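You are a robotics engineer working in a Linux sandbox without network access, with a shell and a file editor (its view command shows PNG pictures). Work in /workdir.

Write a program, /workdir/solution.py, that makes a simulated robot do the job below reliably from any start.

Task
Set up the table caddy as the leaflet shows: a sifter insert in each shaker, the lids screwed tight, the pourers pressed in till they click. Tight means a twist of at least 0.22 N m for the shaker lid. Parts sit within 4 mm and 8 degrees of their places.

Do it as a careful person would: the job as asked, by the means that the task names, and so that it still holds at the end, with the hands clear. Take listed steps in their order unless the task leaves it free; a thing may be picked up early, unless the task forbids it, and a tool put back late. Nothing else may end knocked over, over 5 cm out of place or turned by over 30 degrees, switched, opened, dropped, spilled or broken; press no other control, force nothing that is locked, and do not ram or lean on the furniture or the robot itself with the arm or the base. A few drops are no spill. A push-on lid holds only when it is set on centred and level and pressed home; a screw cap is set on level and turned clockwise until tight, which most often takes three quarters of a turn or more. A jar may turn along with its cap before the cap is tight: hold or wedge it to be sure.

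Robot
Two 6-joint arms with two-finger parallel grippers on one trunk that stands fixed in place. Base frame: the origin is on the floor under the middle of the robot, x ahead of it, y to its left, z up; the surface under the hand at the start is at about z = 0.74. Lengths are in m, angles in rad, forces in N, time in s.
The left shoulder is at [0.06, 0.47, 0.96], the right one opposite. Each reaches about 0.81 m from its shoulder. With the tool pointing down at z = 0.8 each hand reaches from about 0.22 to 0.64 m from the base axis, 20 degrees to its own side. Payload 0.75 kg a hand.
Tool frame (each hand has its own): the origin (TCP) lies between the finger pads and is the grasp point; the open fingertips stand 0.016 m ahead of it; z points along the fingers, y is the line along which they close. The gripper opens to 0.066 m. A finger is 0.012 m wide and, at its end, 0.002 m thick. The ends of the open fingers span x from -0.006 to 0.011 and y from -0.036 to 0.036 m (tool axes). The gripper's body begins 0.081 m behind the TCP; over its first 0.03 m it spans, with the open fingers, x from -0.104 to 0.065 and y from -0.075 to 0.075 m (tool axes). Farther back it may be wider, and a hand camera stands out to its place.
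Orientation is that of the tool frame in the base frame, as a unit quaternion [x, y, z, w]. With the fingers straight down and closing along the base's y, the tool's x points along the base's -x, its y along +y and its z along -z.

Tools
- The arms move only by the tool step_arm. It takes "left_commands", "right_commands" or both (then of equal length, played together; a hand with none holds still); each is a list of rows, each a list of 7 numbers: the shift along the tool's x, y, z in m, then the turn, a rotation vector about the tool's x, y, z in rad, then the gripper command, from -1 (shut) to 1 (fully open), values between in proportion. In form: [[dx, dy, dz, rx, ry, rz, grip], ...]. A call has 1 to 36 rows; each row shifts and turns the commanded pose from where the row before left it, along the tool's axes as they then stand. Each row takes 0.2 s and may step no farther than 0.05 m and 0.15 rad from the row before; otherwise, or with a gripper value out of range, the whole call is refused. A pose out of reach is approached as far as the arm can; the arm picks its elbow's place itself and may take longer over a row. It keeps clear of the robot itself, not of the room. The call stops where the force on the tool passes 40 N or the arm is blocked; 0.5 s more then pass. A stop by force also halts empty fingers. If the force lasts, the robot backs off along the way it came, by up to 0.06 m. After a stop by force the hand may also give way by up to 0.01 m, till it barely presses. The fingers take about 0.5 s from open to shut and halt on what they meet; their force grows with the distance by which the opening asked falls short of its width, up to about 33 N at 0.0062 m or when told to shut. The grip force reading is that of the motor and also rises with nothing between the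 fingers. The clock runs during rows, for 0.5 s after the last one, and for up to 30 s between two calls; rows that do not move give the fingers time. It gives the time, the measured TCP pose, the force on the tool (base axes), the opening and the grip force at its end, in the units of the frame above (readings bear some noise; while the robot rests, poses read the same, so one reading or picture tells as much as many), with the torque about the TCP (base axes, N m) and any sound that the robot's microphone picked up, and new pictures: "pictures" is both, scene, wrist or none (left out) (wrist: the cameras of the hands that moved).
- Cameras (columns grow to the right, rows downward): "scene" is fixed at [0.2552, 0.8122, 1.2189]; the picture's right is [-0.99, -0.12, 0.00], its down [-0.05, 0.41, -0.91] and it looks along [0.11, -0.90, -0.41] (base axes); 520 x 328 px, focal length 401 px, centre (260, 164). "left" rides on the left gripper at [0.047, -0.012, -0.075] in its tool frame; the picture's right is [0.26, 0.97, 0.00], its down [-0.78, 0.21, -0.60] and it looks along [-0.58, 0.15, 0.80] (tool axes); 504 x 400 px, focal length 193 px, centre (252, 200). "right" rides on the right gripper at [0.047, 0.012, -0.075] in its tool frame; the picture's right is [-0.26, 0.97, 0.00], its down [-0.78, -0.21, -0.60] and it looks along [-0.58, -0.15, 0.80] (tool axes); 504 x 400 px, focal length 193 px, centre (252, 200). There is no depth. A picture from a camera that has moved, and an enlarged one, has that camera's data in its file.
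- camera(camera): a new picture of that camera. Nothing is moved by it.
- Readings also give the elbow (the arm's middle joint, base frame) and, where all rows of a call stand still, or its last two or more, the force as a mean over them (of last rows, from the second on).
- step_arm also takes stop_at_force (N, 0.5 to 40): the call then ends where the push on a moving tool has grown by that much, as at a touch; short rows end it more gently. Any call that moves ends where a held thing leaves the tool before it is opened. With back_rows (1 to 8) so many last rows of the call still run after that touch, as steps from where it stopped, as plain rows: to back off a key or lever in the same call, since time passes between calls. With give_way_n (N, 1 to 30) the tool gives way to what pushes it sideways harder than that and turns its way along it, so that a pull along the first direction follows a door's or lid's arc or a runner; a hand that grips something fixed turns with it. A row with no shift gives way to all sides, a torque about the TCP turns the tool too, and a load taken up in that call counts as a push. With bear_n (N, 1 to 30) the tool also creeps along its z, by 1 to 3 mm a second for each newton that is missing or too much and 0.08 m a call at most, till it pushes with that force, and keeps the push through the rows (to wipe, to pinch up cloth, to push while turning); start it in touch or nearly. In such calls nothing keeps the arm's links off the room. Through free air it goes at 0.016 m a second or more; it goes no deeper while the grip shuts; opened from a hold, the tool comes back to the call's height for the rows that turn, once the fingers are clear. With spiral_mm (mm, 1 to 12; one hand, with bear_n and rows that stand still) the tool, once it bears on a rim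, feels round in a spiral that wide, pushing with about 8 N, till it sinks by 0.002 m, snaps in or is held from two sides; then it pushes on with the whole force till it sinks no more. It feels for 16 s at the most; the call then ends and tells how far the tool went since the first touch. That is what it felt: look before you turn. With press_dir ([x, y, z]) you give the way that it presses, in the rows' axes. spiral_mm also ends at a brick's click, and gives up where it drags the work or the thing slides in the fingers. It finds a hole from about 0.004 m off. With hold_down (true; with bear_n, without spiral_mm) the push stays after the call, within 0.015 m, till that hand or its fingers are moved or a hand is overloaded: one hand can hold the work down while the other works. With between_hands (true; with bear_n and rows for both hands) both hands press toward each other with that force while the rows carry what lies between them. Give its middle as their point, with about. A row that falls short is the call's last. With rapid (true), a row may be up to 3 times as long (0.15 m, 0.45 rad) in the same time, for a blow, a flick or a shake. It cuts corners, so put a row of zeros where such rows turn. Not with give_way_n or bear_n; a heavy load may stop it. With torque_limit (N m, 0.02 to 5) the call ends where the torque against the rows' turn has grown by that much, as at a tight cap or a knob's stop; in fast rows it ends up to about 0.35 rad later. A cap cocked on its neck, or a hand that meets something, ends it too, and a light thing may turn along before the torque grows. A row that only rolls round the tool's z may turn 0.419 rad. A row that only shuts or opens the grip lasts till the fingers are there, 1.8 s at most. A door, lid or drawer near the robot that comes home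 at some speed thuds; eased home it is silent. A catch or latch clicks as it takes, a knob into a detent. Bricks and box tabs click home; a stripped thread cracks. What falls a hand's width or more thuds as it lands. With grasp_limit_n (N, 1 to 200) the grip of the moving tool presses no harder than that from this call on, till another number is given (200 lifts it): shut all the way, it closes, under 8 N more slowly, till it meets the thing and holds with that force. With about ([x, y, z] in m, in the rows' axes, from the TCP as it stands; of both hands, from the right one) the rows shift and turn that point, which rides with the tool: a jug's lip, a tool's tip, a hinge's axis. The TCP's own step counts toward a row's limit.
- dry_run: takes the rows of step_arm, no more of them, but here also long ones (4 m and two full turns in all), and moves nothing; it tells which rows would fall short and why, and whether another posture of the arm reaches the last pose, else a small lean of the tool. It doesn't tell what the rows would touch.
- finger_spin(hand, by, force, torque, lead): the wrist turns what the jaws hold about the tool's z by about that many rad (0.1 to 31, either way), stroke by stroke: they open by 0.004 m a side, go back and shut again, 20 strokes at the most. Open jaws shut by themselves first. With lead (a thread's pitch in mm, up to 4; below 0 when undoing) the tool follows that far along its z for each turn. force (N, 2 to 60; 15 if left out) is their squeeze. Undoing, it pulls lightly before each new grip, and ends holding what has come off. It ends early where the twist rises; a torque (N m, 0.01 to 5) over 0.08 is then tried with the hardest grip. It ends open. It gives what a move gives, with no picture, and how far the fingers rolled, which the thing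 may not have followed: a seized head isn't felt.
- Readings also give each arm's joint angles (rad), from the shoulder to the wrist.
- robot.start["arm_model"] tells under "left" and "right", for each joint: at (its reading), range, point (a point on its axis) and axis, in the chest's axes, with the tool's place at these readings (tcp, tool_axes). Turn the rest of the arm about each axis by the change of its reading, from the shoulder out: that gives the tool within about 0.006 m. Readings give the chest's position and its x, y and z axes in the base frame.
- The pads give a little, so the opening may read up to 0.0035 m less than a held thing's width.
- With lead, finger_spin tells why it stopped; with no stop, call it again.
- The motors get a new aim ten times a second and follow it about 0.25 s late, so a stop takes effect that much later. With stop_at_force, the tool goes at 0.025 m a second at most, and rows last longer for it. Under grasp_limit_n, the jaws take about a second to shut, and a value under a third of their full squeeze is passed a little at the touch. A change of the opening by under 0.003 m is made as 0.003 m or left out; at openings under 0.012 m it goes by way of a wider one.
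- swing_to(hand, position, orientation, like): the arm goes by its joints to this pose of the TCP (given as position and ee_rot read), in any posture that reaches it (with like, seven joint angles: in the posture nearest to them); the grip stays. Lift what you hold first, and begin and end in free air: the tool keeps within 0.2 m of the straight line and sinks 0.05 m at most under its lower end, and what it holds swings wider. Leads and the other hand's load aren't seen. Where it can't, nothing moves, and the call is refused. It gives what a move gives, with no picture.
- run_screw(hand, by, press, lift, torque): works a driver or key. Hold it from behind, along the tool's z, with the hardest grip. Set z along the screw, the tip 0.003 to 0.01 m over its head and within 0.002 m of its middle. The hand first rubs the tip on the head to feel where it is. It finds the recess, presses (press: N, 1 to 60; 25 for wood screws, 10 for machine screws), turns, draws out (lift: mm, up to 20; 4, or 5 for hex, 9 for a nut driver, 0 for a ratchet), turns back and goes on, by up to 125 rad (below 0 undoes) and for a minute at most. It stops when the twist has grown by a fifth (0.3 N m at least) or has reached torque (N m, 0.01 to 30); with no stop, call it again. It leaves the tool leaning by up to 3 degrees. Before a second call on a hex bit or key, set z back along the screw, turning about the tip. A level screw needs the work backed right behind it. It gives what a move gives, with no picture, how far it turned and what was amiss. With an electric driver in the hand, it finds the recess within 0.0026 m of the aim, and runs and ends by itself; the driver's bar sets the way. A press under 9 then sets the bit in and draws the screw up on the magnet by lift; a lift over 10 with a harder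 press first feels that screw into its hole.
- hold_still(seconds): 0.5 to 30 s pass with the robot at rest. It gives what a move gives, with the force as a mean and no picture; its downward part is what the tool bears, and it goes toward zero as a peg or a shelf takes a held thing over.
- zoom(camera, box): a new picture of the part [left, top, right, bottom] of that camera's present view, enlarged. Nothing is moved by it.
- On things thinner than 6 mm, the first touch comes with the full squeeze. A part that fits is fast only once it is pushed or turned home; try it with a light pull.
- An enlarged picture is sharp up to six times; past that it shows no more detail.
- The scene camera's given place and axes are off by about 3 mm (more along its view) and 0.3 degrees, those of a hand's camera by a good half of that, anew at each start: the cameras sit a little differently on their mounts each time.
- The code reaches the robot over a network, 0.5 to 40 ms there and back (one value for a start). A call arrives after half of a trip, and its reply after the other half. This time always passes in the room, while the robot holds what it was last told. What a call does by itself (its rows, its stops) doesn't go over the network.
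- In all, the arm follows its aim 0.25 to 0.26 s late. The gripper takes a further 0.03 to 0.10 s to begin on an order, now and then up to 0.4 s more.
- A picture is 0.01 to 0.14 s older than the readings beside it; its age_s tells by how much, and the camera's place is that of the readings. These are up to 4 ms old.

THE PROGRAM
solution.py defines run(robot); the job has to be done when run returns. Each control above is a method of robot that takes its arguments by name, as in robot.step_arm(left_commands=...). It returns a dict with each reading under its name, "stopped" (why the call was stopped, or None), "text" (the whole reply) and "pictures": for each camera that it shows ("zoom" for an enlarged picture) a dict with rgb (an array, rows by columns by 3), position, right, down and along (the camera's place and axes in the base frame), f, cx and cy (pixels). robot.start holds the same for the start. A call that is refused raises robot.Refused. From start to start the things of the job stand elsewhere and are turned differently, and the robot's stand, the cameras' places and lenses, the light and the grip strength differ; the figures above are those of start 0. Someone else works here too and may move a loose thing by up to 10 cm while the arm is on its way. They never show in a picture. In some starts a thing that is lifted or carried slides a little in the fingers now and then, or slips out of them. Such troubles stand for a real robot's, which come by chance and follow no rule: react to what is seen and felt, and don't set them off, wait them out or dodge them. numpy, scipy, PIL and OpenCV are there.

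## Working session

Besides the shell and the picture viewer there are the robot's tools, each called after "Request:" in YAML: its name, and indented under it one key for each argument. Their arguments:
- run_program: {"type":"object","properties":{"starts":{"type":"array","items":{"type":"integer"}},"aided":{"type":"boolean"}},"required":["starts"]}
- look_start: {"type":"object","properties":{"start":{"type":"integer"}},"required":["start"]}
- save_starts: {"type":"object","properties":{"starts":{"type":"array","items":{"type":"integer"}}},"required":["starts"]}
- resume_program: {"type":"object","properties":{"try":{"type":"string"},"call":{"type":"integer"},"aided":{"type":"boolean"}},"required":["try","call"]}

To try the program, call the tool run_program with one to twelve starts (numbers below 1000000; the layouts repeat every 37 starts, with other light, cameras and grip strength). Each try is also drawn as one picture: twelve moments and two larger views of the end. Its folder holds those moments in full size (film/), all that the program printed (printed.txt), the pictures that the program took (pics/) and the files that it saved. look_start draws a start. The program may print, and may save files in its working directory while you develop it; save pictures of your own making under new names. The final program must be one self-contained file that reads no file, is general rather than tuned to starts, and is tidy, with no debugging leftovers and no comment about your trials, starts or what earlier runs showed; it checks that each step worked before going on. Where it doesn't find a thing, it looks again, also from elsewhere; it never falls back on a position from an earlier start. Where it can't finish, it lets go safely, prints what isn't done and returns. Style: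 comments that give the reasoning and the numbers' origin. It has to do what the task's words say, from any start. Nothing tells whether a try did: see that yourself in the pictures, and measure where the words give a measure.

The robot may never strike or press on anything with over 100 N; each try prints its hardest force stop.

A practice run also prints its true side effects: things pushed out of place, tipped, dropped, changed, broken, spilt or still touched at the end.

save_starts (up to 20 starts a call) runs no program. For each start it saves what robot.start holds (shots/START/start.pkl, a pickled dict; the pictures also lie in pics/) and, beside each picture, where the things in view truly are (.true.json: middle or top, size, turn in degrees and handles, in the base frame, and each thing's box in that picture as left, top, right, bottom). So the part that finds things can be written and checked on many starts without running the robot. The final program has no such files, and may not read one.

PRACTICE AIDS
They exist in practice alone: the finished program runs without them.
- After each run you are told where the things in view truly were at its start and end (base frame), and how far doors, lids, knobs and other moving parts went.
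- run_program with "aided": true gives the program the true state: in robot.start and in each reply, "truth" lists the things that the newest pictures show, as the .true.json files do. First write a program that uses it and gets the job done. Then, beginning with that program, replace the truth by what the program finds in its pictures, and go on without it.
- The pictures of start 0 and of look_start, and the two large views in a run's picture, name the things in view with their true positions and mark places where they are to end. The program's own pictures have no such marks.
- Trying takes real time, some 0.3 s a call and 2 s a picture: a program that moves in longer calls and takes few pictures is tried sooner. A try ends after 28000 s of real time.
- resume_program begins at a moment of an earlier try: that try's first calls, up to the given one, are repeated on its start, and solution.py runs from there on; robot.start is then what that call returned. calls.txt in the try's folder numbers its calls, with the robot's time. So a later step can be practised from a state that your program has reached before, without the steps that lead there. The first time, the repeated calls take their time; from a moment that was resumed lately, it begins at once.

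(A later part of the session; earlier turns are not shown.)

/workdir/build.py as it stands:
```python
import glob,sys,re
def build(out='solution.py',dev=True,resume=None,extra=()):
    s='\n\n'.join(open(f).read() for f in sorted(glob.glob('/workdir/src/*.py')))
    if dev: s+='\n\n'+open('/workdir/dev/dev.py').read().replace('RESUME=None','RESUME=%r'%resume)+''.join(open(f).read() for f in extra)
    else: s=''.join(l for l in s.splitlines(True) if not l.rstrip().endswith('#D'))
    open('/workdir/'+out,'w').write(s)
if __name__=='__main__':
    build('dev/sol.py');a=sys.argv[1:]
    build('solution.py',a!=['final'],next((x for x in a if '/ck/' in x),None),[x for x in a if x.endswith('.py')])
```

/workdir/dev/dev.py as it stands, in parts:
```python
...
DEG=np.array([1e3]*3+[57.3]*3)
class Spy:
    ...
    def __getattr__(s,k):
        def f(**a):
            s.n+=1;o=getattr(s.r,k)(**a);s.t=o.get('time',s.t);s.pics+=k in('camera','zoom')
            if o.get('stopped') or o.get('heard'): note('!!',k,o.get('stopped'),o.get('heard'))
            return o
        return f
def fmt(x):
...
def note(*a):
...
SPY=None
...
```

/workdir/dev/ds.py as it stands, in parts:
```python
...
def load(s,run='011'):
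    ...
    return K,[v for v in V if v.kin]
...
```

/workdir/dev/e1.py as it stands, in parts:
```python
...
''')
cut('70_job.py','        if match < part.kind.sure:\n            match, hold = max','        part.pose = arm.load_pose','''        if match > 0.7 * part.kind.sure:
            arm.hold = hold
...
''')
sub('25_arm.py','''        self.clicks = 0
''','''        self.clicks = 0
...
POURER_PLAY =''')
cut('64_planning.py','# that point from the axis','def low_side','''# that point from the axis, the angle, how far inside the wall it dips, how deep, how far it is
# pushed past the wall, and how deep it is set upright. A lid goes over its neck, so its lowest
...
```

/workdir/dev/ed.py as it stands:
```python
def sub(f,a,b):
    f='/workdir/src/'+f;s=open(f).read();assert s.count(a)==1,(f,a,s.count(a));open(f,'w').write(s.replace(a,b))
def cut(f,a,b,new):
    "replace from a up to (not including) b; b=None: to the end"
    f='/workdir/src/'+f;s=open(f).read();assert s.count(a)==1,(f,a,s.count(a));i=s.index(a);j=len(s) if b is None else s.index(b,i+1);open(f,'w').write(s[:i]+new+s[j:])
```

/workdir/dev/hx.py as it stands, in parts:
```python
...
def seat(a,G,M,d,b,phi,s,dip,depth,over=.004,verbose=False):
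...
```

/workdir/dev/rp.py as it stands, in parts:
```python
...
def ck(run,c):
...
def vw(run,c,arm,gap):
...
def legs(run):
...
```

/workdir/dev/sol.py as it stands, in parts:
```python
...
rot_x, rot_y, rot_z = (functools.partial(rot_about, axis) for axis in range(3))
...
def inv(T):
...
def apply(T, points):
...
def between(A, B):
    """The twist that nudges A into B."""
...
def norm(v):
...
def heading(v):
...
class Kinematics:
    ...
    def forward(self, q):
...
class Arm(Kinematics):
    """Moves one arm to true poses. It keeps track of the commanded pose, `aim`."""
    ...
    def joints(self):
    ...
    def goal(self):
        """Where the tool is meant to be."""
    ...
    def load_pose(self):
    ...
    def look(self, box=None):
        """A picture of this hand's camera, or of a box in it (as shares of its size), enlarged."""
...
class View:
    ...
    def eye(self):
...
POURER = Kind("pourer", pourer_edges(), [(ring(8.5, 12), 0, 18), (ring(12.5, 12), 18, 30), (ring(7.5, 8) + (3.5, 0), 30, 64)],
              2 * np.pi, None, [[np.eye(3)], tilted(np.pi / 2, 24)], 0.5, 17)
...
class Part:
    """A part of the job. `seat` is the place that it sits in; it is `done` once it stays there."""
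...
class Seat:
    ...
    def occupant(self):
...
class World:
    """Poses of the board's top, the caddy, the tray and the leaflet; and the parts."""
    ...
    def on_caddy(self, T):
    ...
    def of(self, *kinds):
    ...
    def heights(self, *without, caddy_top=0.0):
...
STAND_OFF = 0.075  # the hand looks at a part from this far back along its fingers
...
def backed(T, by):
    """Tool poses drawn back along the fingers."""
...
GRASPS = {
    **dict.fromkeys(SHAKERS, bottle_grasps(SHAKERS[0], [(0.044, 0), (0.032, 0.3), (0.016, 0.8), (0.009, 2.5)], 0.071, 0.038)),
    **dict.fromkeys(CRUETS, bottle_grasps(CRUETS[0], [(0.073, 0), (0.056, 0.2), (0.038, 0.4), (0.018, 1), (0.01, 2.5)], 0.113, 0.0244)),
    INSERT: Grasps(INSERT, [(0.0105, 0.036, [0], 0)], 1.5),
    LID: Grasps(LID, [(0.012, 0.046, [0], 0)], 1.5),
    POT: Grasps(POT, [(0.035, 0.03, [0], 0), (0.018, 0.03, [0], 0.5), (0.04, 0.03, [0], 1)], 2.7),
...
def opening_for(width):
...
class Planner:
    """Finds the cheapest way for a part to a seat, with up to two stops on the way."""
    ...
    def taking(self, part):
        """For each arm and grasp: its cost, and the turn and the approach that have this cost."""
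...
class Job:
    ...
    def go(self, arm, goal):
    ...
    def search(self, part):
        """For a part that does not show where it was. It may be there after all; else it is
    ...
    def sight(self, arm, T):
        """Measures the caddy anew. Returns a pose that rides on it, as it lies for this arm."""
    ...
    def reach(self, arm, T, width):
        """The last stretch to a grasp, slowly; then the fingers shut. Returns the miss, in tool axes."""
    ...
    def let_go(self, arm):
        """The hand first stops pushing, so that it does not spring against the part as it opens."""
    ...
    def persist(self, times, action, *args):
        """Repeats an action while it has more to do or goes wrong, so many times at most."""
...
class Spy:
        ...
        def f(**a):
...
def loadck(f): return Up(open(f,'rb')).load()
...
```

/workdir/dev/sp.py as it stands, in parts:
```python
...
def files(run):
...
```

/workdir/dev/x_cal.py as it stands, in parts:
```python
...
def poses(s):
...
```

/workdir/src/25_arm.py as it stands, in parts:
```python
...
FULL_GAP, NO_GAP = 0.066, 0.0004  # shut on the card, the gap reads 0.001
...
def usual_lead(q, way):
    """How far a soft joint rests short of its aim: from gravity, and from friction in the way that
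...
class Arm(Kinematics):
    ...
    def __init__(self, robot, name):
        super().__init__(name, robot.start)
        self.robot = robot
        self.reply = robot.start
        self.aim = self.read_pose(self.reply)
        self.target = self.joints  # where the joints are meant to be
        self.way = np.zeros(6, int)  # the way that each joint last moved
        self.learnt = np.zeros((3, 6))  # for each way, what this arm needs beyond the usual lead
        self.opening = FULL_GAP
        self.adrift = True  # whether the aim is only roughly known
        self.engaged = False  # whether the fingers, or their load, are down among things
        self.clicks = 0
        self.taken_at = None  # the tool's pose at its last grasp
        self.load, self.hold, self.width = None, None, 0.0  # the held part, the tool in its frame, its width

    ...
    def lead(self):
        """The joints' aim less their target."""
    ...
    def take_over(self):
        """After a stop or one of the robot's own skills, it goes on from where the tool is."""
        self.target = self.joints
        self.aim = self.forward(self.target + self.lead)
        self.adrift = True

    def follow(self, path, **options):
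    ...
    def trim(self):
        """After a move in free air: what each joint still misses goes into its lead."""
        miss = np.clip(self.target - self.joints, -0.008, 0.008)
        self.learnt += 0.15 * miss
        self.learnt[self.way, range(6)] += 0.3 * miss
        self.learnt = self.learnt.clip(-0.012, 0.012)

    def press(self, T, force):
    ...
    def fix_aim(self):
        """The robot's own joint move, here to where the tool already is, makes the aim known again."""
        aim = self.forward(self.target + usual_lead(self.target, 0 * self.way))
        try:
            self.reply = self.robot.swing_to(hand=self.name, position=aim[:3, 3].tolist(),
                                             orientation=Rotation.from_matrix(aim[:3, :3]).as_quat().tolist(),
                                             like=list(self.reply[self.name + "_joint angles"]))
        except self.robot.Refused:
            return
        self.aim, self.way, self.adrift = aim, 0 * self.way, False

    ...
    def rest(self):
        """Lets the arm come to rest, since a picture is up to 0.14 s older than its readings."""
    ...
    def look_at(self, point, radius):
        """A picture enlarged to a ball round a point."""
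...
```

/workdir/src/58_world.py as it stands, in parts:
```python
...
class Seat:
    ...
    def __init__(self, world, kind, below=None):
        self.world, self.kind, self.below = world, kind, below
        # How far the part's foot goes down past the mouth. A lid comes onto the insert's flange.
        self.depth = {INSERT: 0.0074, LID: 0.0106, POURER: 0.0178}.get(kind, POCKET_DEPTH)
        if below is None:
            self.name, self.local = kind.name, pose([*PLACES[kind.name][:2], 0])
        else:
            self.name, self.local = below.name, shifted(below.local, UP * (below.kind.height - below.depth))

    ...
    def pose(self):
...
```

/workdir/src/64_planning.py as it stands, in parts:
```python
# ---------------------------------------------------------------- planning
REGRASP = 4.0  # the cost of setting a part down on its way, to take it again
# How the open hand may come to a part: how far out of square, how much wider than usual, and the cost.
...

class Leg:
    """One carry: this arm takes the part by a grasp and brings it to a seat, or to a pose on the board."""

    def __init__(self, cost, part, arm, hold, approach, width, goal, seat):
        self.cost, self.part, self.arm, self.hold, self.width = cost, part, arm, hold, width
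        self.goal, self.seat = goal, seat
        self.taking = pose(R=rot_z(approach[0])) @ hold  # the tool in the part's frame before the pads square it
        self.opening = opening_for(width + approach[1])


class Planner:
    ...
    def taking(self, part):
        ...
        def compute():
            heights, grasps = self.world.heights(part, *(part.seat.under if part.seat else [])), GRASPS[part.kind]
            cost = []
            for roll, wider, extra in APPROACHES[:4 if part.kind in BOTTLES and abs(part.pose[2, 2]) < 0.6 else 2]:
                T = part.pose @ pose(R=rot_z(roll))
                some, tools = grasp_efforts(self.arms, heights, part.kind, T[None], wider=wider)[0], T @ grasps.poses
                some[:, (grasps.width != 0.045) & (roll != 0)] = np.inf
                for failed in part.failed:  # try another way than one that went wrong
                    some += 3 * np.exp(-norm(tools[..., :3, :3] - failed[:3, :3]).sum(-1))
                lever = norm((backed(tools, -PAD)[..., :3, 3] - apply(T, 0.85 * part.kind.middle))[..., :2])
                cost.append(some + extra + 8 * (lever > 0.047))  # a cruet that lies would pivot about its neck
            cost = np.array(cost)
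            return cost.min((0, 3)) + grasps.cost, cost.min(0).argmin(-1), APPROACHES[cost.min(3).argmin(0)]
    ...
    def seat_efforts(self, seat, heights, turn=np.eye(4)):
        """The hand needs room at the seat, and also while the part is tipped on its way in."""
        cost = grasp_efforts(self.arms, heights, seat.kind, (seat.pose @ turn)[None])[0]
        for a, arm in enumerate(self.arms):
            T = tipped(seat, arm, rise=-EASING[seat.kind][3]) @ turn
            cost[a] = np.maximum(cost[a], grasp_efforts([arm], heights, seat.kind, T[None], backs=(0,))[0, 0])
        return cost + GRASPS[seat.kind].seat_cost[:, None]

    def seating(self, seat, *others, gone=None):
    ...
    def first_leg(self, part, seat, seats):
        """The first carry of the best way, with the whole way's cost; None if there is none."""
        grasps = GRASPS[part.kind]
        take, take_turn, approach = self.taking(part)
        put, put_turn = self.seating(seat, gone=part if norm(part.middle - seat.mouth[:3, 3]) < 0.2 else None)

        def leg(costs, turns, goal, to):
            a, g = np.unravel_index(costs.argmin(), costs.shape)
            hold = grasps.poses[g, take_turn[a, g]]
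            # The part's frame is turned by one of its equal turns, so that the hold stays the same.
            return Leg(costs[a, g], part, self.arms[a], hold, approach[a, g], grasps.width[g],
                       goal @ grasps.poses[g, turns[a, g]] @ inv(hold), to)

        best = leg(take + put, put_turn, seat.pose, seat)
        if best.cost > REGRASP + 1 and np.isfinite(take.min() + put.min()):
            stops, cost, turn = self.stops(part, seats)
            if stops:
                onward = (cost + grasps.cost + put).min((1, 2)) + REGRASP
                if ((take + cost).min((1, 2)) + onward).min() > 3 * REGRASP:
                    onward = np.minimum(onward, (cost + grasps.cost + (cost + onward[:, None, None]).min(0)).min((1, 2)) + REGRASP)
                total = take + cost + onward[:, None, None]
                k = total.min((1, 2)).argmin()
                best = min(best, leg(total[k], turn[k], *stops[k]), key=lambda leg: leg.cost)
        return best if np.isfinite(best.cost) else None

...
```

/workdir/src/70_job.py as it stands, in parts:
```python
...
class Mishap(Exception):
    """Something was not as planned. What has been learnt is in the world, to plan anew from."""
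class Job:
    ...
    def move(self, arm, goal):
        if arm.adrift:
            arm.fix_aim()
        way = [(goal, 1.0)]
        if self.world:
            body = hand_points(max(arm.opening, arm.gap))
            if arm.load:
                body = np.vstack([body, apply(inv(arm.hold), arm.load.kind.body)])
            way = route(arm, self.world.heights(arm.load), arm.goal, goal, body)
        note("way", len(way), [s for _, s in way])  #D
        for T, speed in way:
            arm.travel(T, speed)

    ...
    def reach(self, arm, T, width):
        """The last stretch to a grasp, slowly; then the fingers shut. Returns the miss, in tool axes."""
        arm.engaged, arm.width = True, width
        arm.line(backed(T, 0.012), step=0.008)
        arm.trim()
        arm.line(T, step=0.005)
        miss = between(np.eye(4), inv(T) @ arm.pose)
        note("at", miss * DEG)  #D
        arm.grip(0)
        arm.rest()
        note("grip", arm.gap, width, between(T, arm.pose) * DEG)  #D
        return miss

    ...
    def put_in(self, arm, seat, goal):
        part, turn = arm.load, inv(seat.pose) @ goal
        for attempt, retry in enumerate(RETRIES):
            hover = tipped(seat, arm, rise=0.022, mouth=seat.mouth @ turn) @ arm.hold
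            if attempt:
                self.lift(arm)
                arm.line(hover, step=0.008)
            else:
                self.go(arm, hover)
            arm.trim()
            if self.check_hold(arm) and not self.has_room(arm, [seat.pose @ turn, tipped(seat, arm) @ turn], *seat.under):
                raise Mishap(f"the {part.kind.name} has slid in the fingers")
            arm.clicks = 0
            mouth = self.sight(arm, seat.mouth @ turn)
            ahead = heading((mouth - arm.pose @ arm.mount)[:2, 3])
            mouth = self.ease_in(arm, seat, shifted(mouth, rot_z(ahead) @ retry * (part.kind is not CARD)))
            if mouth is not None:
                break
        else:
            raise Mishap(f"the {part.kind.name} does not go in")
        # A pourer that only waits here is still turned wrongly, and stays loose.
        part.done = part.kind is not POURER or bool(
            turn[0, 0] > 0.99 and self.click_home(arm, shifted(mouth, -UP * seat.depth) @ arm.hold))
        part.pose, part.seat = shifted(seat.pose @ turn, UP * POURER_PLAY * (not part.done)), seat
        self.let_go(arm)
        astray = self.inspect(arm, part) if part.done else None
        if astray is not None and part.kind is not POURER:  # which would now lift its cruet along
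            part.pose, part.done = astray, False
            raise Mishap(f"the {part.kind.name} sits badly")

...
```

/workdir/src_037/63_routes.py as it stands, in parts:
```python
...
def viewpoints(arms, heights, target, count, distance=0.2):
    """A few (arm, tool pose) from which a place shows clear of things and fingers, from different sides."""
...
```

```bash
cd /workdir; sed -n 474,490p runs/043_start153/calls.txt; ls runs/043_start153; awk '$1>=466 && $1<=560' runs/043_start153/log.txt | cut -c1-130; cd dev; cat > t65.py <<'E'
from hd import *
np.set_printoptions(linewidth=200,suppress=True)
for d in sorted(glob.glob('/workdir/runs/04[23]_*')):
    run=os.path.basename(d);C=sorted(int(f) for f in os.listdir(f'/workdir/runs/{run}/ck'))
    job=loadck(f'/workdir/runs/{run}/ck/{C[-1]}')
    for a in job.arms: print(run[-3:],a.name[0],(a.learnt[1]*1e3).round(0),(a.learnt[2]*1e3).round(0),((a.target-a.joints)*1e3).round(0))
E
python3 t65.py
```

```text
474 556.0 s zoom
475 557.2 s step_arm
476 558.4 s step_arm
477 560.0 s step_arm
478 561.0 s hold_still
479 562.6 s step_arm
480 565.6 s step_arm
481 573.3 s step_arm
482 574.3 s step_arm
483 575.3 s hold_still
484 575.4 s zoom
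485 576.4 s hold_still
486 576.5 s camera
487 577.6 s step_arm
488 578.8 s step_arm
489 580.1 s step_arm
490 583.1 s step_arm
calls.txt
ck
film
film.png
log.txt
pics
printed.txt
solution.py
466 540 AGAIN 0.8946 [0.7 0.6 1.1 0.3 -0.6 0.0]
466 540 ck cpu 29
466 540 LEG insert left 3.822 0.036 0.01459 0.75 [0.394 0.195 0.762] cheese [0.430 -0.157 0.833]
466 540 way 1 [1.0]
467 544 way 1 [0.4]
471 554 confirm insert 0.7909 [0.3 0.2 0.0 0.0 -0.0 0.0]
474 556 confirm insert 0.8618 [-0.0 0.4 -0.3 0.0 -0.0 0.0]
476 558 at [0.6 0.9 0.5 0.1 -0.0 0.1]
478 561 grip 0.0349 0.036 [-0.9 0.7 -1.2 0.0 0.1 -0.3]
479 563 way 2 [1.0, 0.4]
484 575 held 0.7265 [-1.1 0.1 0.6 -0.1 -1.2 0.1] 0.0349
486 576 caddy 0.7051 [0.5 0.2 -0.1 0.3 0.3 -0.7]
488 579  dip [0.1 -0.7 -0.3 0.2 0.1 -0.2] 2.36
490 583  up [0.3 0.3 -1.8]
491 584  in [1.9 -3.0 -2.3] [-9.6, 20.3, 2.8]
492 586  wiggle [4.8 -1.9 -0.1]
496 590 held 0.7144 [-0.2 0.4 1.2 0.0 -0.7 -0.0] 0.0349
498 591 caddy 0.7125 [-0.1 -0.8 -0.2 0.4 0.2 0.3]
500 594  dip [1.3 -2.6 2.7 -0.3 0.0 0.3] 4.082
502 599  up [-0.8 -2.4 -0.5]
503 600  in [1.9 -3.2 -0.8] [-6.7, 14.7, 3.0]
504 602  wiggle [3.1 -2.1 -0.9]
508 606 held 0.7336 [-1.7 0.0 0.6 -0.1 -0.5 0.1] 0.0346
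510 607 caddy 0.7486 [0.4 -0.5 0.1 0.3 0.2 -0.0]
512 609  dip [-2.5 -2.3 2.2 -0.7 0.1 -2.1] -0.003484
514 614  up [-3.8 -2.9 -0.3]
515 614  in [1.1 -3.1 -0.2] [-9.5, 18.9, 3.5]
516 617  wiggle [1.4 -2.4 -0.5]
520 621 held 0.7348 [-0.4 -0.1 1.0 -0.2 -0.4 0.2] 0.0346
522 622 caddy 0.748 [0.3 -0.6 -0.2 0.4 0.2 -0.1]
524 624  dip [-1.6 -0.9 -2.3 -0.1 0.2 -1.7] 0.452
526 629  up [-3.0 -1.1 -1.5]
527 630  in [0.7 -2.3 -3.3] [-9.1, 19.4, 2.1]
528 632  wiggle [-0.2 -1.7 -3.8]
534 637 caddy 0.7847 [-0.6 0.1 0.5 0.2 0.2 0.3]
536 638 SEATED insert cheese 0.8266 [-0.9 0.3 0.3 -0.3 -0.8 -0.0]
536 638 ck cpu 30
536 638 LEG insert left 4.2 0.036 0.01227 0.3 [0.462 0.070 0.762] None [0.350 0.110 0.754]
536 638 way 2 [0.4, 1.0]
540 646 confirm insert 0.8439 [1.0 0.2 0.1 0.0 -0.0 -0.0]
543 649 confirm insert 0.8864 [-0.1 0.0 -0.1 0.0 -0.0 -0.0]
545 651 at [-2.2 7.7 -2.7 0.2 -0.0 1.7]
547 654 grip 0.0346 0.036 [6.2 -6.8 3.8 -0.4 -0.5 -1.6]
548 655 way 2 [1.0, 1.0]
552 663 held 0.6684 [1.0 -0.2 0.3 -0.1 -0.5 0.0] 0.0346
554 665 down [4.9 1.7 0.8 0.3 -0.1 -1.7]
560 670 confirm insert 0.8835 [6.7 -3.3 1.0 0.0 -0.0 -0.0]
560 670 ck cpu 30
560 670 LEG insert right 0.1615 0.036 0.01311 0.45 [0.361 0.108 0.761] salt [0.430 -0.226 0.833]
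560 670 way 1 [1.0]
135 l [-5. -2.  3.  2. -3.  3.] [-4. -2.  5. -1. -2. -1.] [-2.  2. -6. -3. 11. -9.]
135 r [-2. -7.  4.  8. -2. -1.] [ -3.  -6.   8.  -1.   3. -10.] [ -7. -10.  -3.  -2.  -8.  -4.]
136 l [ 0. -2. -5. -1.  3. -1.] [ 2. -4. -2. -1.  5. -1.] [ -1.   9.  16.  -1. -15.  -6.]
136 r [ 3. -4. -3.  3. -3.  6.] [ 3. -5.  8. -5. -6. -8.] [  2.  -8.   8.   3.   5. -13.]
137 l [ 1. -6.  3. -3. 12.  6.] [-0. -2. -4. -8.  5.  2.] [11.  1. -2. -4. -8. 13.]
137 r [-1.  1. -8.  1. -2.  1.] [-1.  1. -3. -3.  1. -1.] [-5.  6. -5. -3. 13. -7.]
138 l [-0. -4.  5. -2. -3.  9.] [ 1. -6.  2. -5. -7.  2.] [ -2.   7.  -5.   7.   3. -12.]
138 r [  5.   4. -12.   0.   2.  -0.] [ 3.  0. -4. -1. 10.  5.] [ 5. -1.  6. -5.  6. 10.]
139 l [ -2. -10.  -0.  -3.   0.  -4.] [ 1. -5.  3. -3. -1. -4.] [ -8.  -0.  -0.   4.   6. -10.]
139 r [ 2. -2. -7. -2.  8.  5.] [ 0. -6. -5.  2.  9.  9.] [ 2.  8. -6.  0. -1. -1.]
140 l [ 2. -9. -3. -3.  0. -2.] [ 1. -4. -2.  1.  2.  3.] [ 5.  5. 10. -0. -7. 11.]
140 r [ 1. -9.  4. -3. -0.  1.] [-0. -4. 12.  1.  5.  1.] [ 0. -2.  7. -4. -7. -3.]
141 l [-1.  0. -3.  5. -7.  3.] [-2. -1.  1.  2.  3. -9.] [ 6.  1.  8. -4.  8. 12.]
141 r [-1.  3. -5. -2.  5.  3.] [-1.  1. -3.  0.  3.  4.] [-1.  1.  6.  7. -7. -8.]
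142 l [ 3.  1. -2.  9. -3. -2.] [  6.  -0.   7.  -1.  -4. -11.] [1. 1. 4. 3. 5. 3.]
142 r [-1. -7. 11.  7. -4. -1.] [-0. -9.  9.  0. -4. -5.] [-4. -3. -2. -5.  5.  2.]
143 l [ -3.   0. -12.   7.   4.   2.] [ -2.  -6. -12.   5.   1.  -5.] [ 1. 15.  9. -0. -6. -2.]
143 r [-2.  1. -6.  2.  5.  1.] [-3.  6. -5. -3.  7. -2.] [ 4.  4. -2. -5. -8. -1.]
144 l [-1. -4. -9.  2.  2.  4.] [ 0. -7. -5.  3.  7.  4.] [-10.  13.  -5.   5.  12. -23.]
144 r [ 3.  1. -4.  6.  3. -1.] [ 3. -2. -0.  2.  1. -2.] [-0. -2. -2. -8. -4.  1.]
145 l [  1.  -1. -11.  -4.   3.  10.] [ 0. -2. -9.  2.  7. -0.] [ 9. 17. -4. -1.  1.  6.]
145 r [  1.  11. -12.   1.  10.   7.] [ -0.   6. -12.  -3.  12.  -2.] [10.  6. -3. -1. -5. 11.]
146 l [-2. -7.  3. -4. -4.  0.] [-3. -3.  7. -0. -3.  0.] [10.  8. -5. -1.  4.  6.]
146 r [-1. -7.  3.  7. -0.  1.] [-1. -7.  3.  8.  2. -3.] [ 4.  0.  2. -6. -0.  3.]
147 l [ 6.  2. -2. 10. -7. -1.] [ 6.  1. -4.  8.  0. -4.] [-7.  1.  3. -4.  5. -8.]
147 r [ 3. -5.  6.  4. -2.  5.] [ 2. -6.  5.  1. -7.  3.] [-2.  8.  3.  7. -2. -4.]
148 l [ 2. -5.  6.  7. -1. -8.] [ 0. -2.  7.  8. -2. -5.] [ -5.   6. -13.  -4.   6.  -1.]
148 r [-3.  5. -8.  7.  5.  0.] [-2.  2. -5.  6.  7. -2.] [ 4.  5. -2.  2. -1.  3.]
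149 l [ 1. -4. -2. -1. -0.  4.] [ 1. -8.  8. -5.  2.  2.] [  9.  11. -20.   4.  21.  10.]
149 r [-4.  1. -3.  5. -5. -5.] [ -4.  -6.   7.   7.  -1. -10.] [ 3.  4.  3.  0. -2.  0.]
150 l [ -1. -12.  12.   5.  -4.  -4.] [ -1. -11.  12.   2. -11.  -8.] [ 7. -4. -6. -1. 15.  3.]
150 r [-4. -1. -3. -2. -2. -2.] [-1. -1. -3. -4.  2.  0.] [-11.   8.  -8.   0.   7. -17.]
151 l [-4. -3. -2.  6.  9. -1.] [-3.  1. -6.  5.  0. -6.] [-7.  1.  1. -3. -8. -6.]
151 r [-6. -0. -1.  1. -0. -1.] [-3. -5. -1. -4. -2. -9.] [-2. -0. 10.  3. -5.  0.]
152 l [ 6. -5. -0.  8.  5.  1.] [ 6. -4.  4.  4. -2. -4.] [  6.   8.   6.  -6. -11.   8.]
152 r [ 3.  1. -4.  1. -4.  3.] [ 1. -0. -1. -1. -2.  3.] [ 5.  5. -1.  3. -0.  1.]
153 l [-12. -12.  12.  10. -12. -12.] [ -9. -12.  12.   4. -12. -12.] [-10. -56.  26.  -4.  42. -38.]
153 r [ 4.  4. -7.  1.  3.  5.] [ 2.  1. -9. -1.  4. -1.] [ 2.  1.  7.  4. -4. -3.]
154 l [-3. -1. -3.  5.  1. -6.] [ -3.  -5.  -1.   3.  -2. -10.] [ 0.  6.  5. -8.  2.  4.]
154 r [-2. -3. -1.  4.  6. -1.] [-2. -1. -2.  3.  2. -1.] [ 3.  6. -5. -2. -2.  5.]
155 l [ 3. -7. 12.  4. -1.  9.] [  3.  -9.  12. -10.   2.  -6.] [ 9.  4. -1. 10. -3. -0.]
155 r [-7. -5.  5.  6. -4. -0.] [-6. -8.  3.  2. -8. -5.] [ 3.  5. -5.  3.  0. -3.]
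156 l [ 0.  1. -2. -3.  5.  2.] [-0. -2. -7. -5.  7.  1.] [ -3.   4.   6.   7. -13.  -4.]
156 r [-3. -2. -2.  2.  3.  2.] [-2. -2. -4.  3.  4. -4.] [ 0.  4.  7. -2. -9.  4.]
157 l [ 1.  2. -9.  6. -3.  1.] [ 3. -2.  2. -1. -1. -2.] [ 4. 11. -7.  3. 14.  5.]
157 r [ -3.   0.   5.   9. -10.  -2.] [ -2.  -5.  10.   6. -11. -11.] [  3.  12. -19.  -6.  11.   5.]
158 l [-1. -6. -2. -1.  7. -3.] [-3. -3.  5.  1.  2.  2.] [ 6.  7. -0. -1. -5. 11.]
158 r [-5. -7.  4.  4.  1. -0.] [-5. -7. -0.  1. -4. -7.] [ 2.  4.  8.  2. -7.  8.]
```

```bash
cd /workdir/dev; cat > t65.py <<'E'
from hd import *
np.set_printoptions(linewidth=200,suppress=True)
run='043_start153';job=ck(run,480);a=job.arms[0]
for c in sorted(files(run)):
    if 290<c<382 or 480<c<536: print(c,vw(run,c,a,.03).joints.round(2))
print(a.errors[:6].round(3))
import pickle
s=pickle.load(open('/workdir/shots/0/start.pkl','rb'));print(s['arm_model']['left']['range']);print(s.get('text'))
E
python3 t65.py; grep -h -i -o "out of reach.*" ../runs/04[023]*/log.txt | sort | uniq -c | head
```

```text
293 [-0.75  0.39  1.82  0.99  0.83 -1.81]
296 [-0.67  0.49  1.79  1.08  0.71 -1.84]
305 [-1.03  0.9   1.   -0.19  0.36  0.31]
307 [-1.03  0.9   1.   -0.19  0.36  0.31]
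317 [-1.02  0.89  1.   -0.19  0.37  0.33]
319 [-1.02  0.89  1.   -0.19  0.37  0.33]
329 [-1.01  0.88  1.03 -0.29  0.33  0.44]
331 [-1.01  0.88  1.03 -0.29  0.33  0.44]
341 [-1.01  0.87  1.07 -0.4   0.26  0.57]
343 [-1.01  0.87  1.08 -0.4   0.26  0.57]
353 [-1.01  0.86  1.11 -0.65  0.2   0.82]
355 [-1.01  0.86  1.11 -0.65  0.2   0.82]
369 [-0.97  0.74  1.27 -0.66  0.3   0.82]
371 [-0.97  0.74  1.27 -0.66  0.3   0.83]
375 [-1.11   nan   nan   nan   nan   nan]
379 [-1.06  0.92  0.82  0.03  0.78  0.52]
484 [-1.11  0.9   1.05  0.89  0.27 -1.09]
486 [-1.11  0.9   1.05  0.89  0.27 -1.09]
496 [-1.1   0.9   1.04  0.77  0.29 -0.96]
498 [-1.1   0.89  1.04  0.77  0.29 -0.96]
508 [-1.1   0.87  1.07  0.67  0.26 -0.85]
510 [-1.1   0.87  1.07  0.67  0.26 -0.85]
520 [-1.1   0.88  1.06  0.66  0.27 -0.85]
522 [-1.1   0.88  1.06  0.66  0.27 -0.85]
534 [-1.11  0.77  1.03  0.29  0.65 -0.43]
[ 0.007 -0.008  0.001 -0.026  0.024  0.025]
[[-3.05433, 3.05433], [-1.81514, 1.22173], [0.0, 0.0], [0.03491, 3.10669], [-3.05433, 3.05433], [-1.8326, 2.19911], [-3.05433, 3.05433]]
time: 0.0
left_position: [0.3861, 0.1572, 0.9724]
left_ee_rot: [0.002, 1.0, 0.006, -0.005]
left_ft_force: [-0.6, 0.0, 0.0]
left_torque: [-0.02, 0.03, 0.03]
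left_finger_gap: 0.0659
left_finger_force: 0.0
left_joint angles: [0.764, 0.351, 0.0, 1.384, 0.0, 1.422, 0.761]
left_elbow: [0.1751, 0.36, 1.221]
right_position: [0.3224, -0.144, 1.0318]
right_ee_rot: [-0.003, 1.0, -0.005, -0.004]
right_ft_force: [-0.3, 0.1, 1.2]
right_torque: [0.01, 0.03, 0.0]
right_finger_gap: 0.0659
right_finger_force: 0.0
right_joint angles: [0.892, 0.211, 0.0, 1.389, 0.002, 1.553, 0.887]
right_elbow: [0.1361, -0.3761, 1.241]
chest position: [-0.0001, -0.0001, 0.9602]
chest axes: [[1.0, 0.0004, 0.0], [-0.0004, 1.0, 0.0], [0.0, 0.0, 1.0]]
      4 out of reach
```

```bash
cd /workdir; python3 - <<'E'
s=open('dev/dev.py').read()
s=s.replace("""            return o
        return f""","""            odd=[l for l in o.get('text','').splitlines() if not l.startswith(('time:','left_','right_','chest ','stopped','heard'))]
            if odd and k not in('camera','zoom') and not o.get('stopped'): note('TEXT',k,' | '.join(odd)[:260])
            if 'truth' in o and k in('camera','zoom'): s.truth=o['truth']
            return o
        return f""")
open('dev/dev.py','w').write(s)
E
cat > dev/x6.py <<'E'

_line=Arm.line
def line(self,*poses,**k):
    _line(self,*poses,**k)
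    if self.load and self.engaged and JOB.world.on_caddy(self.load_pose): tell(self,'line')
def tell(arm,tag):
    part=arm.load;arm.look();t=SPY.truth;t=t['things'] if isinstance(t,dict) else t
    mid=apply(arm.load_pose,part.kind.middle);W=JOB.world
    cad=next((x for x in t if 'caddy' in x['name']),None)
    x=min(t,key=lambda x:norm(np.array(x['centre'])-mid))
    note('  TRUE',tag,x['name'],(np.array(x['centre'])-mid)*1e3,'yaw',x['yaw'],np.degrees(heading(arm.load_pose[:,0])),'tilt',x['tilt'],np.degrees(np.arccos(arm.load_pose[2,2])),'caddy',cad and (np.array(cad['centre'])-W.caddy[:3,3]+[0,0,.014])*1e3,cad and cad['yaw'],np.degrees(heading(W.caddy[:,0])),arm.joints*10)
Arm.line=line
def work(self):
    global JOB
    JOB=self
    seats=next(s for s in self.world.steps if not all(x.finished for x in s))
    self.persist(1,self.advance,seats)
Job.work=work
E
python3 build.py 043_start153/ck/466 dev/x6.py
```

```text
(no output)
```

Request:
resume_program:
  try: "043_start153"
  call: 466
  aided: true

```text
start 153: the program ran to its end; ended at 593 s after 40 calls; force stops 0; side effects: none; picture: runs/044_start153/film.png
truly, at the start (base frame, m): wooden caddy block middle [0.475, -0.12, 0.768], turned -90.0 degrees; chilli flakes shaker middle [0.545, 0.207, 0.793], turned -90.0 degrees; sifter insert middle [0.397, 0.196, 0.76], turned -77.0 degrees; oregano shaker middle [0.533, 0.068, 0.793], turned 95.0 degrees; sifter insert middle [0.465, 0.071, 0.76], turned -90.0 degrees; hard cheese shaker middle [0.545, 0.275, 0.793], turned -90.0 degrees; sifter insert middle [0.363, 0.272, 0.76], turned 127.0 degrees; salt shaker middle [0.57, 0.141, 0.793], turned 177.0 degrees; sifter insert middle [0.465, 0.139, 0.76], turned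 -90.0 degrees; olive oil cruet middle [0.298, -0.383, 0.815], turned -46.0 degrees; chilli oil cruet middle [0.589, -0.546, 0.815], turned 162.0 degrees; vinegar cruet middle [0.288, -0.504, 0.815], turned 82.0 degrees; toothpick pot middle [0.321, -0.304, 0.785], turned -113.0 degrees; table card middle [0.453, -0.45, 0.808], turned -90.0 degrees; shaker lid middle [0.32, 0.023, 0.764], turned -127.0 degrees; shaker lid middle [0.277, -0.063, 0.761], turned 166.0 degrees
truly, at the end (base frame, m): wooden caddy block middle [0.475, -0.12, 0.768], turned -90.0 degrees; chilli flakes shaker middle [0.433, -0.015, 0.801], turned -90.0 degrees; sifter insert middle [0.433, -0.155, 0.839], turned 179.0 degrees; oregano shaker middle [0.434, -0.085, 0.801], turned 0.0 degrees; sifter insert middle [0.465, 0.071, 0.76], turned -90.0 degrees; hard cheese shaker middle [0.434, -0.155, 0.801], turned 179.0 degrees; sifter insert middle [0.432, -0.015, 0.839], turned 38.0 degrees; salt shaker middle [0.434, -0.225, 0.801], turned -90.0 degrees; sifter insert middle [0.434, -0.085, 0.839], turned 149.0 degrees; olive oil cruet middle [0.298, -0.383, 0.815], turned -46.0 degrees; chilli oil cruet middle [0.589, -0.546, 0.815], turned 162.0 degrees; vinegar cruet middle [0.288, -0.504, 0.815], turned 82.0 degrees; toothpick pot middle [0.321, -0.304, 0.785], turned -113.0 degrees; table card middle [0.451, -0.45, 0.808], turned -90.0 degrees; shaker lid middle [0.32, 0.023, 0.764], turned -127.0 degrees; shaker lid middle [0.277, -0.063, 0.76], turned 167.0 degrees
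t 592 cpu 2 0 troubles
```

```bash
cd /workdir; cut -c1-260 runs/044_start153/log.txt
```

```text
466 0 ck cpu 1
466 0 LEG insert left 3.822 0.036 0.01459 0.75 [0.394 0.195 0.762] cheese [0.430 -0.157 0.833]
466 0 way 1 [1.0]
467 544 TEXT step_arm right joints allow a turn about the tool's z of: [2.967, -2.967]
467 544 way 1 [0.4]
468 552 TEXT step_arm left joints allow a turn about the tool's z of: [5.236, -0.698]
469 552 TEXT step_arm left joints allow a turn about the tool's z of: [5.411, -0.698]
471 554 confirm insert 0.8355 [0.0 -0.0 -0.1 0.0 -0.0 0.0]
472 555 TEXT step_arm left joints allow a turn about the tool's z of: [5.411, -0.524]
474 556 confirm insert 0.8536 [0.0 0.2 -0.1 0.0 -0.0 0.0]
475 557 TEXT step_arm left joints allow a turn about the tool's z of: [5.411, -0.524]
476 558 TEXT step_arm left joints allow a turn about the tool's z of: [5.411, -0.524]
476 558 at [0.7 0.5 -0.6 -0.2 -0.2 -0.1]
477 560 TEXT step_arm left joints allow a turn about the tool's z of: [5.411, -0.524]
478 561 grip 0.0349 0.036 [-0.9 0.5 -1.2 0.2 0.1 0.1]
479 562 TEXT step_arm left joints allow a turn about the tool's z of: [5.411, -0.698]
479 562 way 2 [1.0, 0.4]
480 565 TEXT step_arm left joints allow a turn about the tool's z of: [3.665, -2.269]
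481 573 TEXT step_arm left joints allow a turn about the tool's z of: [4.189, -1.92]
482 574 TEXT step_arm left joints allow a turn about the tool's z of: [4.189, -1.92]
484 575 held 0.7344 [-1.4 -0.0 0.3 -0.1 -1.1 0.1] 0.0349
486 576 caddy 0.7074 [0.6 0.2 -0.3 0.2 0.3 -0.7]
487 578 TEXT step_arm left joints allow a turn about the tool's z of: [4.014, -2.094]
488 578   TRUE line sifter insert [3.0 2.2 0.1] yaw 178 -106.8 tilt 15 15.55 caddy [2.3 1.5 -0.0] -90 -90.43 [-11.0 9.3 10.3 8.1 2.6 -10.1]
489 579 TEXT step_arm left joints allow a turn about the tool's z of: [4.014, -1.92]
490 579   TRUE line sifter insert [3.3 1.9 0.7] yaw 178 -106.5 tilt 14 14.81 caddy [2.3 1.5 -0.0] -90 -90.43 [-11.0 9.5 10.3 8.6 2.6 -10.5]
490 579  dip [0.4 -0.5 -1.1 0.3 0.1 -0.1] 2.577
491 580 TEXT step_arm left joints allow a turn about the tool's z of: [4.189, -1.92]
492 580   TRUE line sifter insert [4.0 2.1 0.9] yaw 178 -106.8 tilt 15 15.54 caddy [2.3 1.5 -0.0] -90 -90.43 [-11.0 9.2 10.9 9.6 2.4 -11.5]
493 583 TEXT step_arm left joints allow a turn about the tool's z of: [3.491, -2.443]
494 583   TRUE line sifter insert [3.0 1.8 0.7] yaw 178 -105.3 tilt 1 0.39 caddy [2.3 1.5 -0.0] -90 -90.43 [-11.0 10.8 6.3 3.1 7.2 -4.7]
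494 583  up [0.2 0.6 -1.9]
495 584 TEXT step_arm left joints allow a turn about the tool's z of: [3.491, -2.618]
496 584   TRUE line sifter insert [3.1 1.4 0.3] yaw 177 -105.4 tilt 1 0.3786 caddy [2.3 1.5 -0.0] -90 -90.43 [-11.0 11.1 5.8 3.1 7.4 -4.6]
496 584  in [1.2 -2.4 -2.5] [-9.6, 17.1, 3.5]
497 586 TEXT step_arm left joints allow a turn about the tool's z of: [3.491, -2.443]
498 586   TRUE line sifter insert [3.0 2.4 1.1] yaw 177 -105.3 tilt 1 0.04697 caddy [2.3 1.5 -0.0] -90 -90.43 [-11.0 11.2 5.7 3.2 7.5 -4.6]
498 586  wiggle [0.3 -3.3 -3.3]
499 587 TEXT step_arm left joints allow a turn about the tool's z of: [3.491, -2.618]
500 588 TEXT step_arm left joints allow a turn about the tool's z of: [3.491, -2.618]
501 589 TEXT step_arm left joints allow a turn about the tool's z of: [3.491, -2.443]
502 590 TEXT step_arm left joints allow a turn about the tool's z of: [3.491, -2.443]
504 591 caddy 0.8003 [-0.4 0.1 0.9 0.1 0.3 0.2]
506 592 SEATED insert cheese 0.8694 [-0.9 0.4 0.3 0.3 -1.7 0.0]
```

```bash
cd /workdir/dev; cat > t61.py <<'E'
from hd import *
R=[]
for d in sorted(glob.glob('/workdir/runs/04[23]_*')):
    run=os.path.basename(d)
    for leg in legs(run):
        if leg['seat']=='None': continue
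        k=leg['kind'];n=sum(e[1]=='up' for e in leg['ev'])
        if not n or (k is POURER and '042' in run): continue
        line=[l for l in open(d+'/log.txt') if l.startswith('%d '%leg['c']) and ' LEG ' in l][0]
        cost=float(re.search(r'(left|right) (\S+)',line).group(2));goal=np.array(re.findall(r'\[(.*?)\]',line)[1].split(),float)
        sh=np.array([.06,.47*(1 if leg['arm']=='left' else -1)]);R.append((cost,norm(goal[:2]-sh),abs(leg['lean']),n))
R=np.array(R)
for k,name,b in((0,'cost',[0,.5,1,1.5,2,3,4,5,50]),(1,'reach',[0,.5,.55,.6,.63,.66,.69,.72,1]),(2,'lean',[0,.2,.35,.5,.65,.8,3])):
    for lo,hi in zip(b,b[1:]):
        m=(R[:,k]>=lo)&(R[:,k]<hi);print(name,lo,hi,m.sum(),'retry %.2f'%(R[m,3]>1).mean(),'3+ %.2f'%(R[m,3]>2).mean())
E
python3 t61.py
```

```text
cost 0 0.5 251 retry 0.05 3+ 0.03
cost 0.5 1 38 retry 0.05 3+ 0.03
cost 1 1.5 17 retry 0.24 3+ 0.12
cost 1.5 2 71 retry 0.07 3+ 0.06
cost 2 3 35 retry 0.11 3+ 0.06
cost 3 4 23 retry 0.13 3+ 0.13
cost 4 5 13 retry 0.23 3+ 0.23
cost 5 50 10 retry 0.10 3+ 0.10
reach 0 0.5 31 retry 0.00 3+ 0.00
reach 0.5 0.55 60 retry 0.00 3+ 0.00
reach 0.55 0.6 118 retry 0.03 3+ 0.01
reach 0.6 0.63 60 retry 0.10 3+ 0.07
reach 0.63 0.66 74 retry 0.12 3+ 0.08
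reach 0.66 0.69 62 retry 0.13 3+ 0.10
reach 0.69 0.72 42 retry 0.12 3+ 0.10
reach 0.72 1 11 retry 0.27 3+ 0.27
lean 0 0.2 29 retry 0.03 3+ 0.00
lean 0.2 0.35 168 retry 0.02 3+ 0.01
lean 0.35 0.5 96 retry 0.07 3+ 0.05
lean 0.5 0.65 127 retry 0.13 3+ 0.09
lean 0.65 0.8 34 retry 0.15 3+ 0.15
lean 0.8 3 4 retry 0.25 3+ 0.25
```

```bash
cd /workdir/dev; cat > e.py <<'E'
from ed import *
sub('25_arm.py','''        self.adrift = True  # whether the aim is only roughly known
''','')
sub('25_arm.py','''        self.aim = self.forward(self.target + self.lead)
        self.adrift = True
''','''        self.aim = self.forward(self.target + self.lead)
''')
sub('25_arm.py','''        """After a move in free air: what each joint still misses goes into its lead."""
        miss = np.clip(self.target - self.joints, -0.008, 0.008)
''','''        """After a move in free air: what each joint still misses goes into its lead."""
        if norm(self.goal[:3, 3] - self.pose[:3, 3]) > 0.008:  # more than friction explains
            note("ADRIFT", between(self.goal, self.pose) * DEG, (self.target - self.joints) * 1e3)  #D
            return self.fix_aim()
        miss = np.clip(self.target - self.joints, -0.008, 0.008)
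''')
sub('25_arm.py','''        """The robot's own joint move, here to where the tool already is, makes the aim known again."""
        aim = self.forward(self.target + usual_lead(self.target, 0 * self.way))
''','''        """Rows count on from the robot's own aim, which a stop or a row that falls short shifts unseen.
        Its joint move, here to where the tool should already be, makes that aim known again."""
        aim = self.forward(self.target + usual_lead(self.target, 0 * self.way) + self.learnt[1:].mean(0))
''')
sub('25_arm.py','''        self.aim, self.way, self.adrift = aim, 0 * self.way, False''','''        self.aim, self.way = aim, 0 * self.way''')
sub('70_job.py','''        if arm.adrift:
            arm.fix_aim()
        way =''','''        arm.fix_aim()
        way =''')
sub('58_world.py','''        self.world, self.kind, self.below = world, kind, below
''','''        self.world, self.kind, self.below = world, kind, below
        self.failed = []  # tool poses at which a part did not go in
''')
sub('64_planning.py','''class Leg:''','''def shunned(tools, failed):
    """The cost of coming with the hand turned much as it was when something went wrong."""
    return sum(3 * np.exp(-norm(tools[..., :3, :3] - T[:3, :3]).sum(-1)) for T in failed)


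class Leg:''')
sub('64_planning.py','''                for failed in part.failed:  # try another way than one that went wrong
                    some += 3 * np.exp(-norm(tools[..., :3, :3] - failed[:3, :3]).sum(-1))
''','')
sub('64_planning.py','''                cost.append(some + extra + 8 * (lever > 0.047))  # a cruet that lies would pivot about its neck
''','''                extra += 8 * (lever > 0.047)  # a cruet that lies would pivot about its neck
                cost.append(some + extra + shunned(tools, part.failed))
''')
sub('64_planning.py','''        return cost + GRASPS[seat.kind].seat_cost[:, None]
''','''        grasps = GRASPS[seat.kind]
        return cost + grasps.seat_cost[:, None] + shunned(seat.pose @ turn @ grasps.poses, seat.failed)
''')
sub('64_planning.py','REGRASP = 4.0','REGRASP = 3.0')
sub('64_planning.py','best.cost > REGRASP + 1 and','best.cost > REGRASP + 0.3 and')
sub('64_planning.py','.min() > 3 * REGRASP:','.min() > 4 * REGRASP:')
sub('70_job.py','''        else:
            raise Mishap(f"the {part.kind.name} does not go in")''','''        else:
            seat.failed.append(seat.pose @ turn @ arm.hold)
            raise Mishap(f"the {part.kind.name} does not go in")''')
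sub('70_job.py','''        arm.line(T, step=0.005)
        miss = between(np.eye(4), inv(T) @ arm.pose)
        note("at", miss * DEG)  #D
''','''        for _ in range(2):
            arm.line(T, step=0.005)
            miss = between(np.eye(4), inv(T) @ arm.pose)
            note("at", miss * DEG)  #D
            if norm(miss[:3]) < 0.0045:
                break
            arm.trim()
            arm.line(backed(T, 0.012), step=0.008)
        else:
            raise Mishap("the hand does not get to its grasp")
''')
E
python3 e.py; sed -i "s/odd=\[l for l in o.get('text','').splitlines() if not l.startswith((/odd=[l for l in o.get('text','').splitlines() if 'joints allow a turn' not in l and not l.startswith((/" dev.py; grep -n "extra +=" -B8 -A6 ../src/64_planning.py
```

```text
70-        def compute():
71-            heights, grasps = self.world.heights(part, *(part.seat.under if part.seat else [])), GRASPS[part.kind]
72-            cost = []
73-            for roll, wider, extra in APPROACHES[:4 if part.kind in BOTTLES and abs(part.pose[2, 2]) < 0.6 else 2]:
74-                T = part.pose @ pose(R=rot_z(roll))
75-                some, tools = grasp_efforts(self.arms, heights, part.kind, T[None], wider=wider)[0], T @ grasps.poses
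76-                some[:, (grasps.width != 0.045) & (roll != 0)] = np.inf
77-                lever = norm((backed(tools, -PAD)[..., :3, 3] - apply(T, 0.85 * part.kind.middle))[..., :2])
78:                extra += 8 * (lever > 0.047)  # a cruet that lies would pivot about its neck
79-                cost.append(some + extra + shunned(tools, part.failed))
80-            cost = np.array(cost)
81-            return cost.min((0, 3)) + grasps.cost, cost.min(0).argmin(-1), APPROACHES[cost.min(3).argmin(0)]
82-        return self.remember(part, compute)
83-
84-    def seat_efforts(self, seat, heights, turn=np.eye(4)):
```

```bash
cd /workdir/dev; cat > e.py <<'E'
from ed import *
sub('25_arm.py','''        aim = self.forward(self.target + usual_lead(self.target, 0 * self.way) + self.learnt[1:].mean(0))
''','''        self.way = 0 * self.way
        aim = self.forward(self.target + self.lead)
''')
sub('25_arm.py','''        self.aim, self.way = aim, 0 * self.way''','''        self.aim = aim''')
E
python3 e.py; cat > x7.py <<'E'

REC=[]
def truth_of(p,name='pourer'):
    t=SPY.truth;t=t['things'] if isinstance(t,dict) else t
    c=[x for x in t if name in x['name']]
    x=min(c,key=lambda x:norm(np.array(x['centre'])-p),default=None)
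    return x if x and norm(np.array(x['centre'])-p)<.03 else None
def tell(arm,tag,T,view=None):
    mid=apply(T,POURER.middle)
    if view is None: view=arm.look_at(mid,.044)
    x=truth_of(mid)
    REC.append(dict(tag=tag,c=SPY.n,arm=arm.name,T=T,true=x,gap=arm.gap,tool=arm.pose,hold=arm.hold,caddy=JOB.world.caddy))
    pickle.dump(REC,open('rec.pkl','wb'))
    if x: note('  TRUE',tag,(np.array(x['centre'])-mid)*1e3,'yaw',x['yaw'],np.degrees(heading(T[:,0])),'tilt',x['tilt'],np.degrees(np.arccos(min(1,T[2,2]))),arm.gap)
    else: note('  TRUE',tag,None)
def wrap_after(cls,name,f):
    old=getattr(cls,name)
    def new(self,*a,**k):
        r=old(self,*a,**k);f(self,r,*a,**k);return r
    setattr(cls,name,new)
CUR=[None]
_fetch=Job.fetch
def fetch(self,leg): CUR[0]=leg.part;_fetch(self,leg)
Job.fetch=fetch
P=lambda:CUR[0] is not None and CUR[0].kind is POURER
wrap_after(Job,'aim_at',lambda s,r,leg,v,far:P() and far<.005 and tell(leg.arm,'aimed',leg.part.pose,v[-1]))
wrap_after(Job,'reach',lambda s,r,arm,T,w:P() and tell(arm,'gripped',CUR[0].pose))
wrap_after(Job,'lift',lambda s,r,arm:P() and arm.load and tell(arm,'lifted',arm.load_pose))
wrap_after(Job,'check_hold',lambda s,r,arm:P() and tell(arm,'held',arm.load_pose,1))
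wrap_after(Job,'ease_in',lambda s,r,arm,seat,m:P() and tell(arm,'eased',arm.load_pose))
wrap_after(Job,'click_home',lambda s,r,arm,T:tell(arm,'clicked',arm.load_pose))
def after(s,r,arm,part,*a):
    if not P(): return
    tell(arm,'seated',part.pose)
    for a,T in viewpoints(s.arms,s.world.heights(),part.middle,3,.15):
        a.opening=FULL_GAP;s.go(a,T);a.rest();tell(a,'round',part.pose)
wrap_after(Job,'inspect',after)
def work(self):
    global JOB
    JOB=self
    self.persist(3,self.get_to_know);W=self.world
    self.persist(2,self.slide_caddy)
    ghosts=[Part(s.kind,s.pose) for seats in W.steps[:5] for s in seats]
    furn=World.furniture
    World.furniture=lambda w:furn(w)+[s for p in ghosts for s in p.solids]
    for seats in W.steps[5:]:
        self.looked_again=True;self.persist(10,self.advance,seats)
    CUR[0]=None
    for part in [p for p in W.of(POURER) if p.done][:2]:
        take,turn,_=Planner(W,self.arms).taking(part);a,g=np.unravel_index(take.argmin(),take.shape);arm=self.arms[a]
        T=part.pose@GRASPS[POURER].poses[g,turn[a,g]];arm.opening=opening_for(.0242)
        self.go(arm,backed(T,STAND_OFF));T=self.sight(arm,T);tell(arm,'before',part.pose)
        self.reach(arm,T,.0242);tell(arm,'regrip',part.pose)
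        R=pose(part.middle,rot_z(.3))@pose(-part.middle)
        arm.line(R@T,step=.004);tell(arm,'twisted',R@part.pose);note('torque',arm.reply[arm.name+'_torque'])
        self.let_go(arm);tell(arm,'after',R@part.pose);x=truth_of(part.seat.below.occupant.middle,'cruet');note('cruet',x)
Job.work=work
E
cd ..; python3 build.py dev/x7.py; sed -n '/^def viewpoints/,$p' src/63_routes.py
```

```text
def viewpoints(arms, heights, target, count, distance=0.2):
    """A few (arm, tool pose) from which a place shows clear of things and fingers, from different sides."""
    ray = unit(np.array([-0.15, 0, 1]))  # in tool axes: in the upper half of the picture
    R = np.array([tool_axes(towards + turn, lean, towards) for towards in np.arange(12) * np.pi / 6
                  for lean in (0.1, 0.35, 0.65) for turn in (0, 0.8, -0.8, 1.6, -1.6, np.pi)] * 3)
    far = np.repeat(distance * np.array([0.8, 1.1, 1.5]), len(R) // 3)
    looks = R @ ray
    sight = target - looks[:, None] * np.linspace(0.035, far, 20).T[..., None]
    blocked = (heights.plain[heights.cells(sight[..., 0], sight[..., 1])] > sight[..., 2]).any(1)
    poses = np.array([pose(target - looks * far[:, None] - R @ arm.mount[:3, 3], R) for arm in arms])
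    cost = np.array([effort(arm, heights, T, FULL_GAP, (-0.03, 0)) for arm, T in zip(arms, poses)])
    cost += 8 * blocked + 2 * far / distance
    chosen = []
    while len(chosen) < count and np.isfinite(cost.min()):
        a, k = np.unravel_index(cost.argmin(), cost.shape)
        chosen.append((arms[a], poses[a, k]))
        cost += 6 * np.exp(-(norm(looks - looks[k]) / 0.5) ** 2)
        cost[a] -= 0.5  # a change of arms takes time
    return sorted(chosen, key=lambda c: c[0].name)
```

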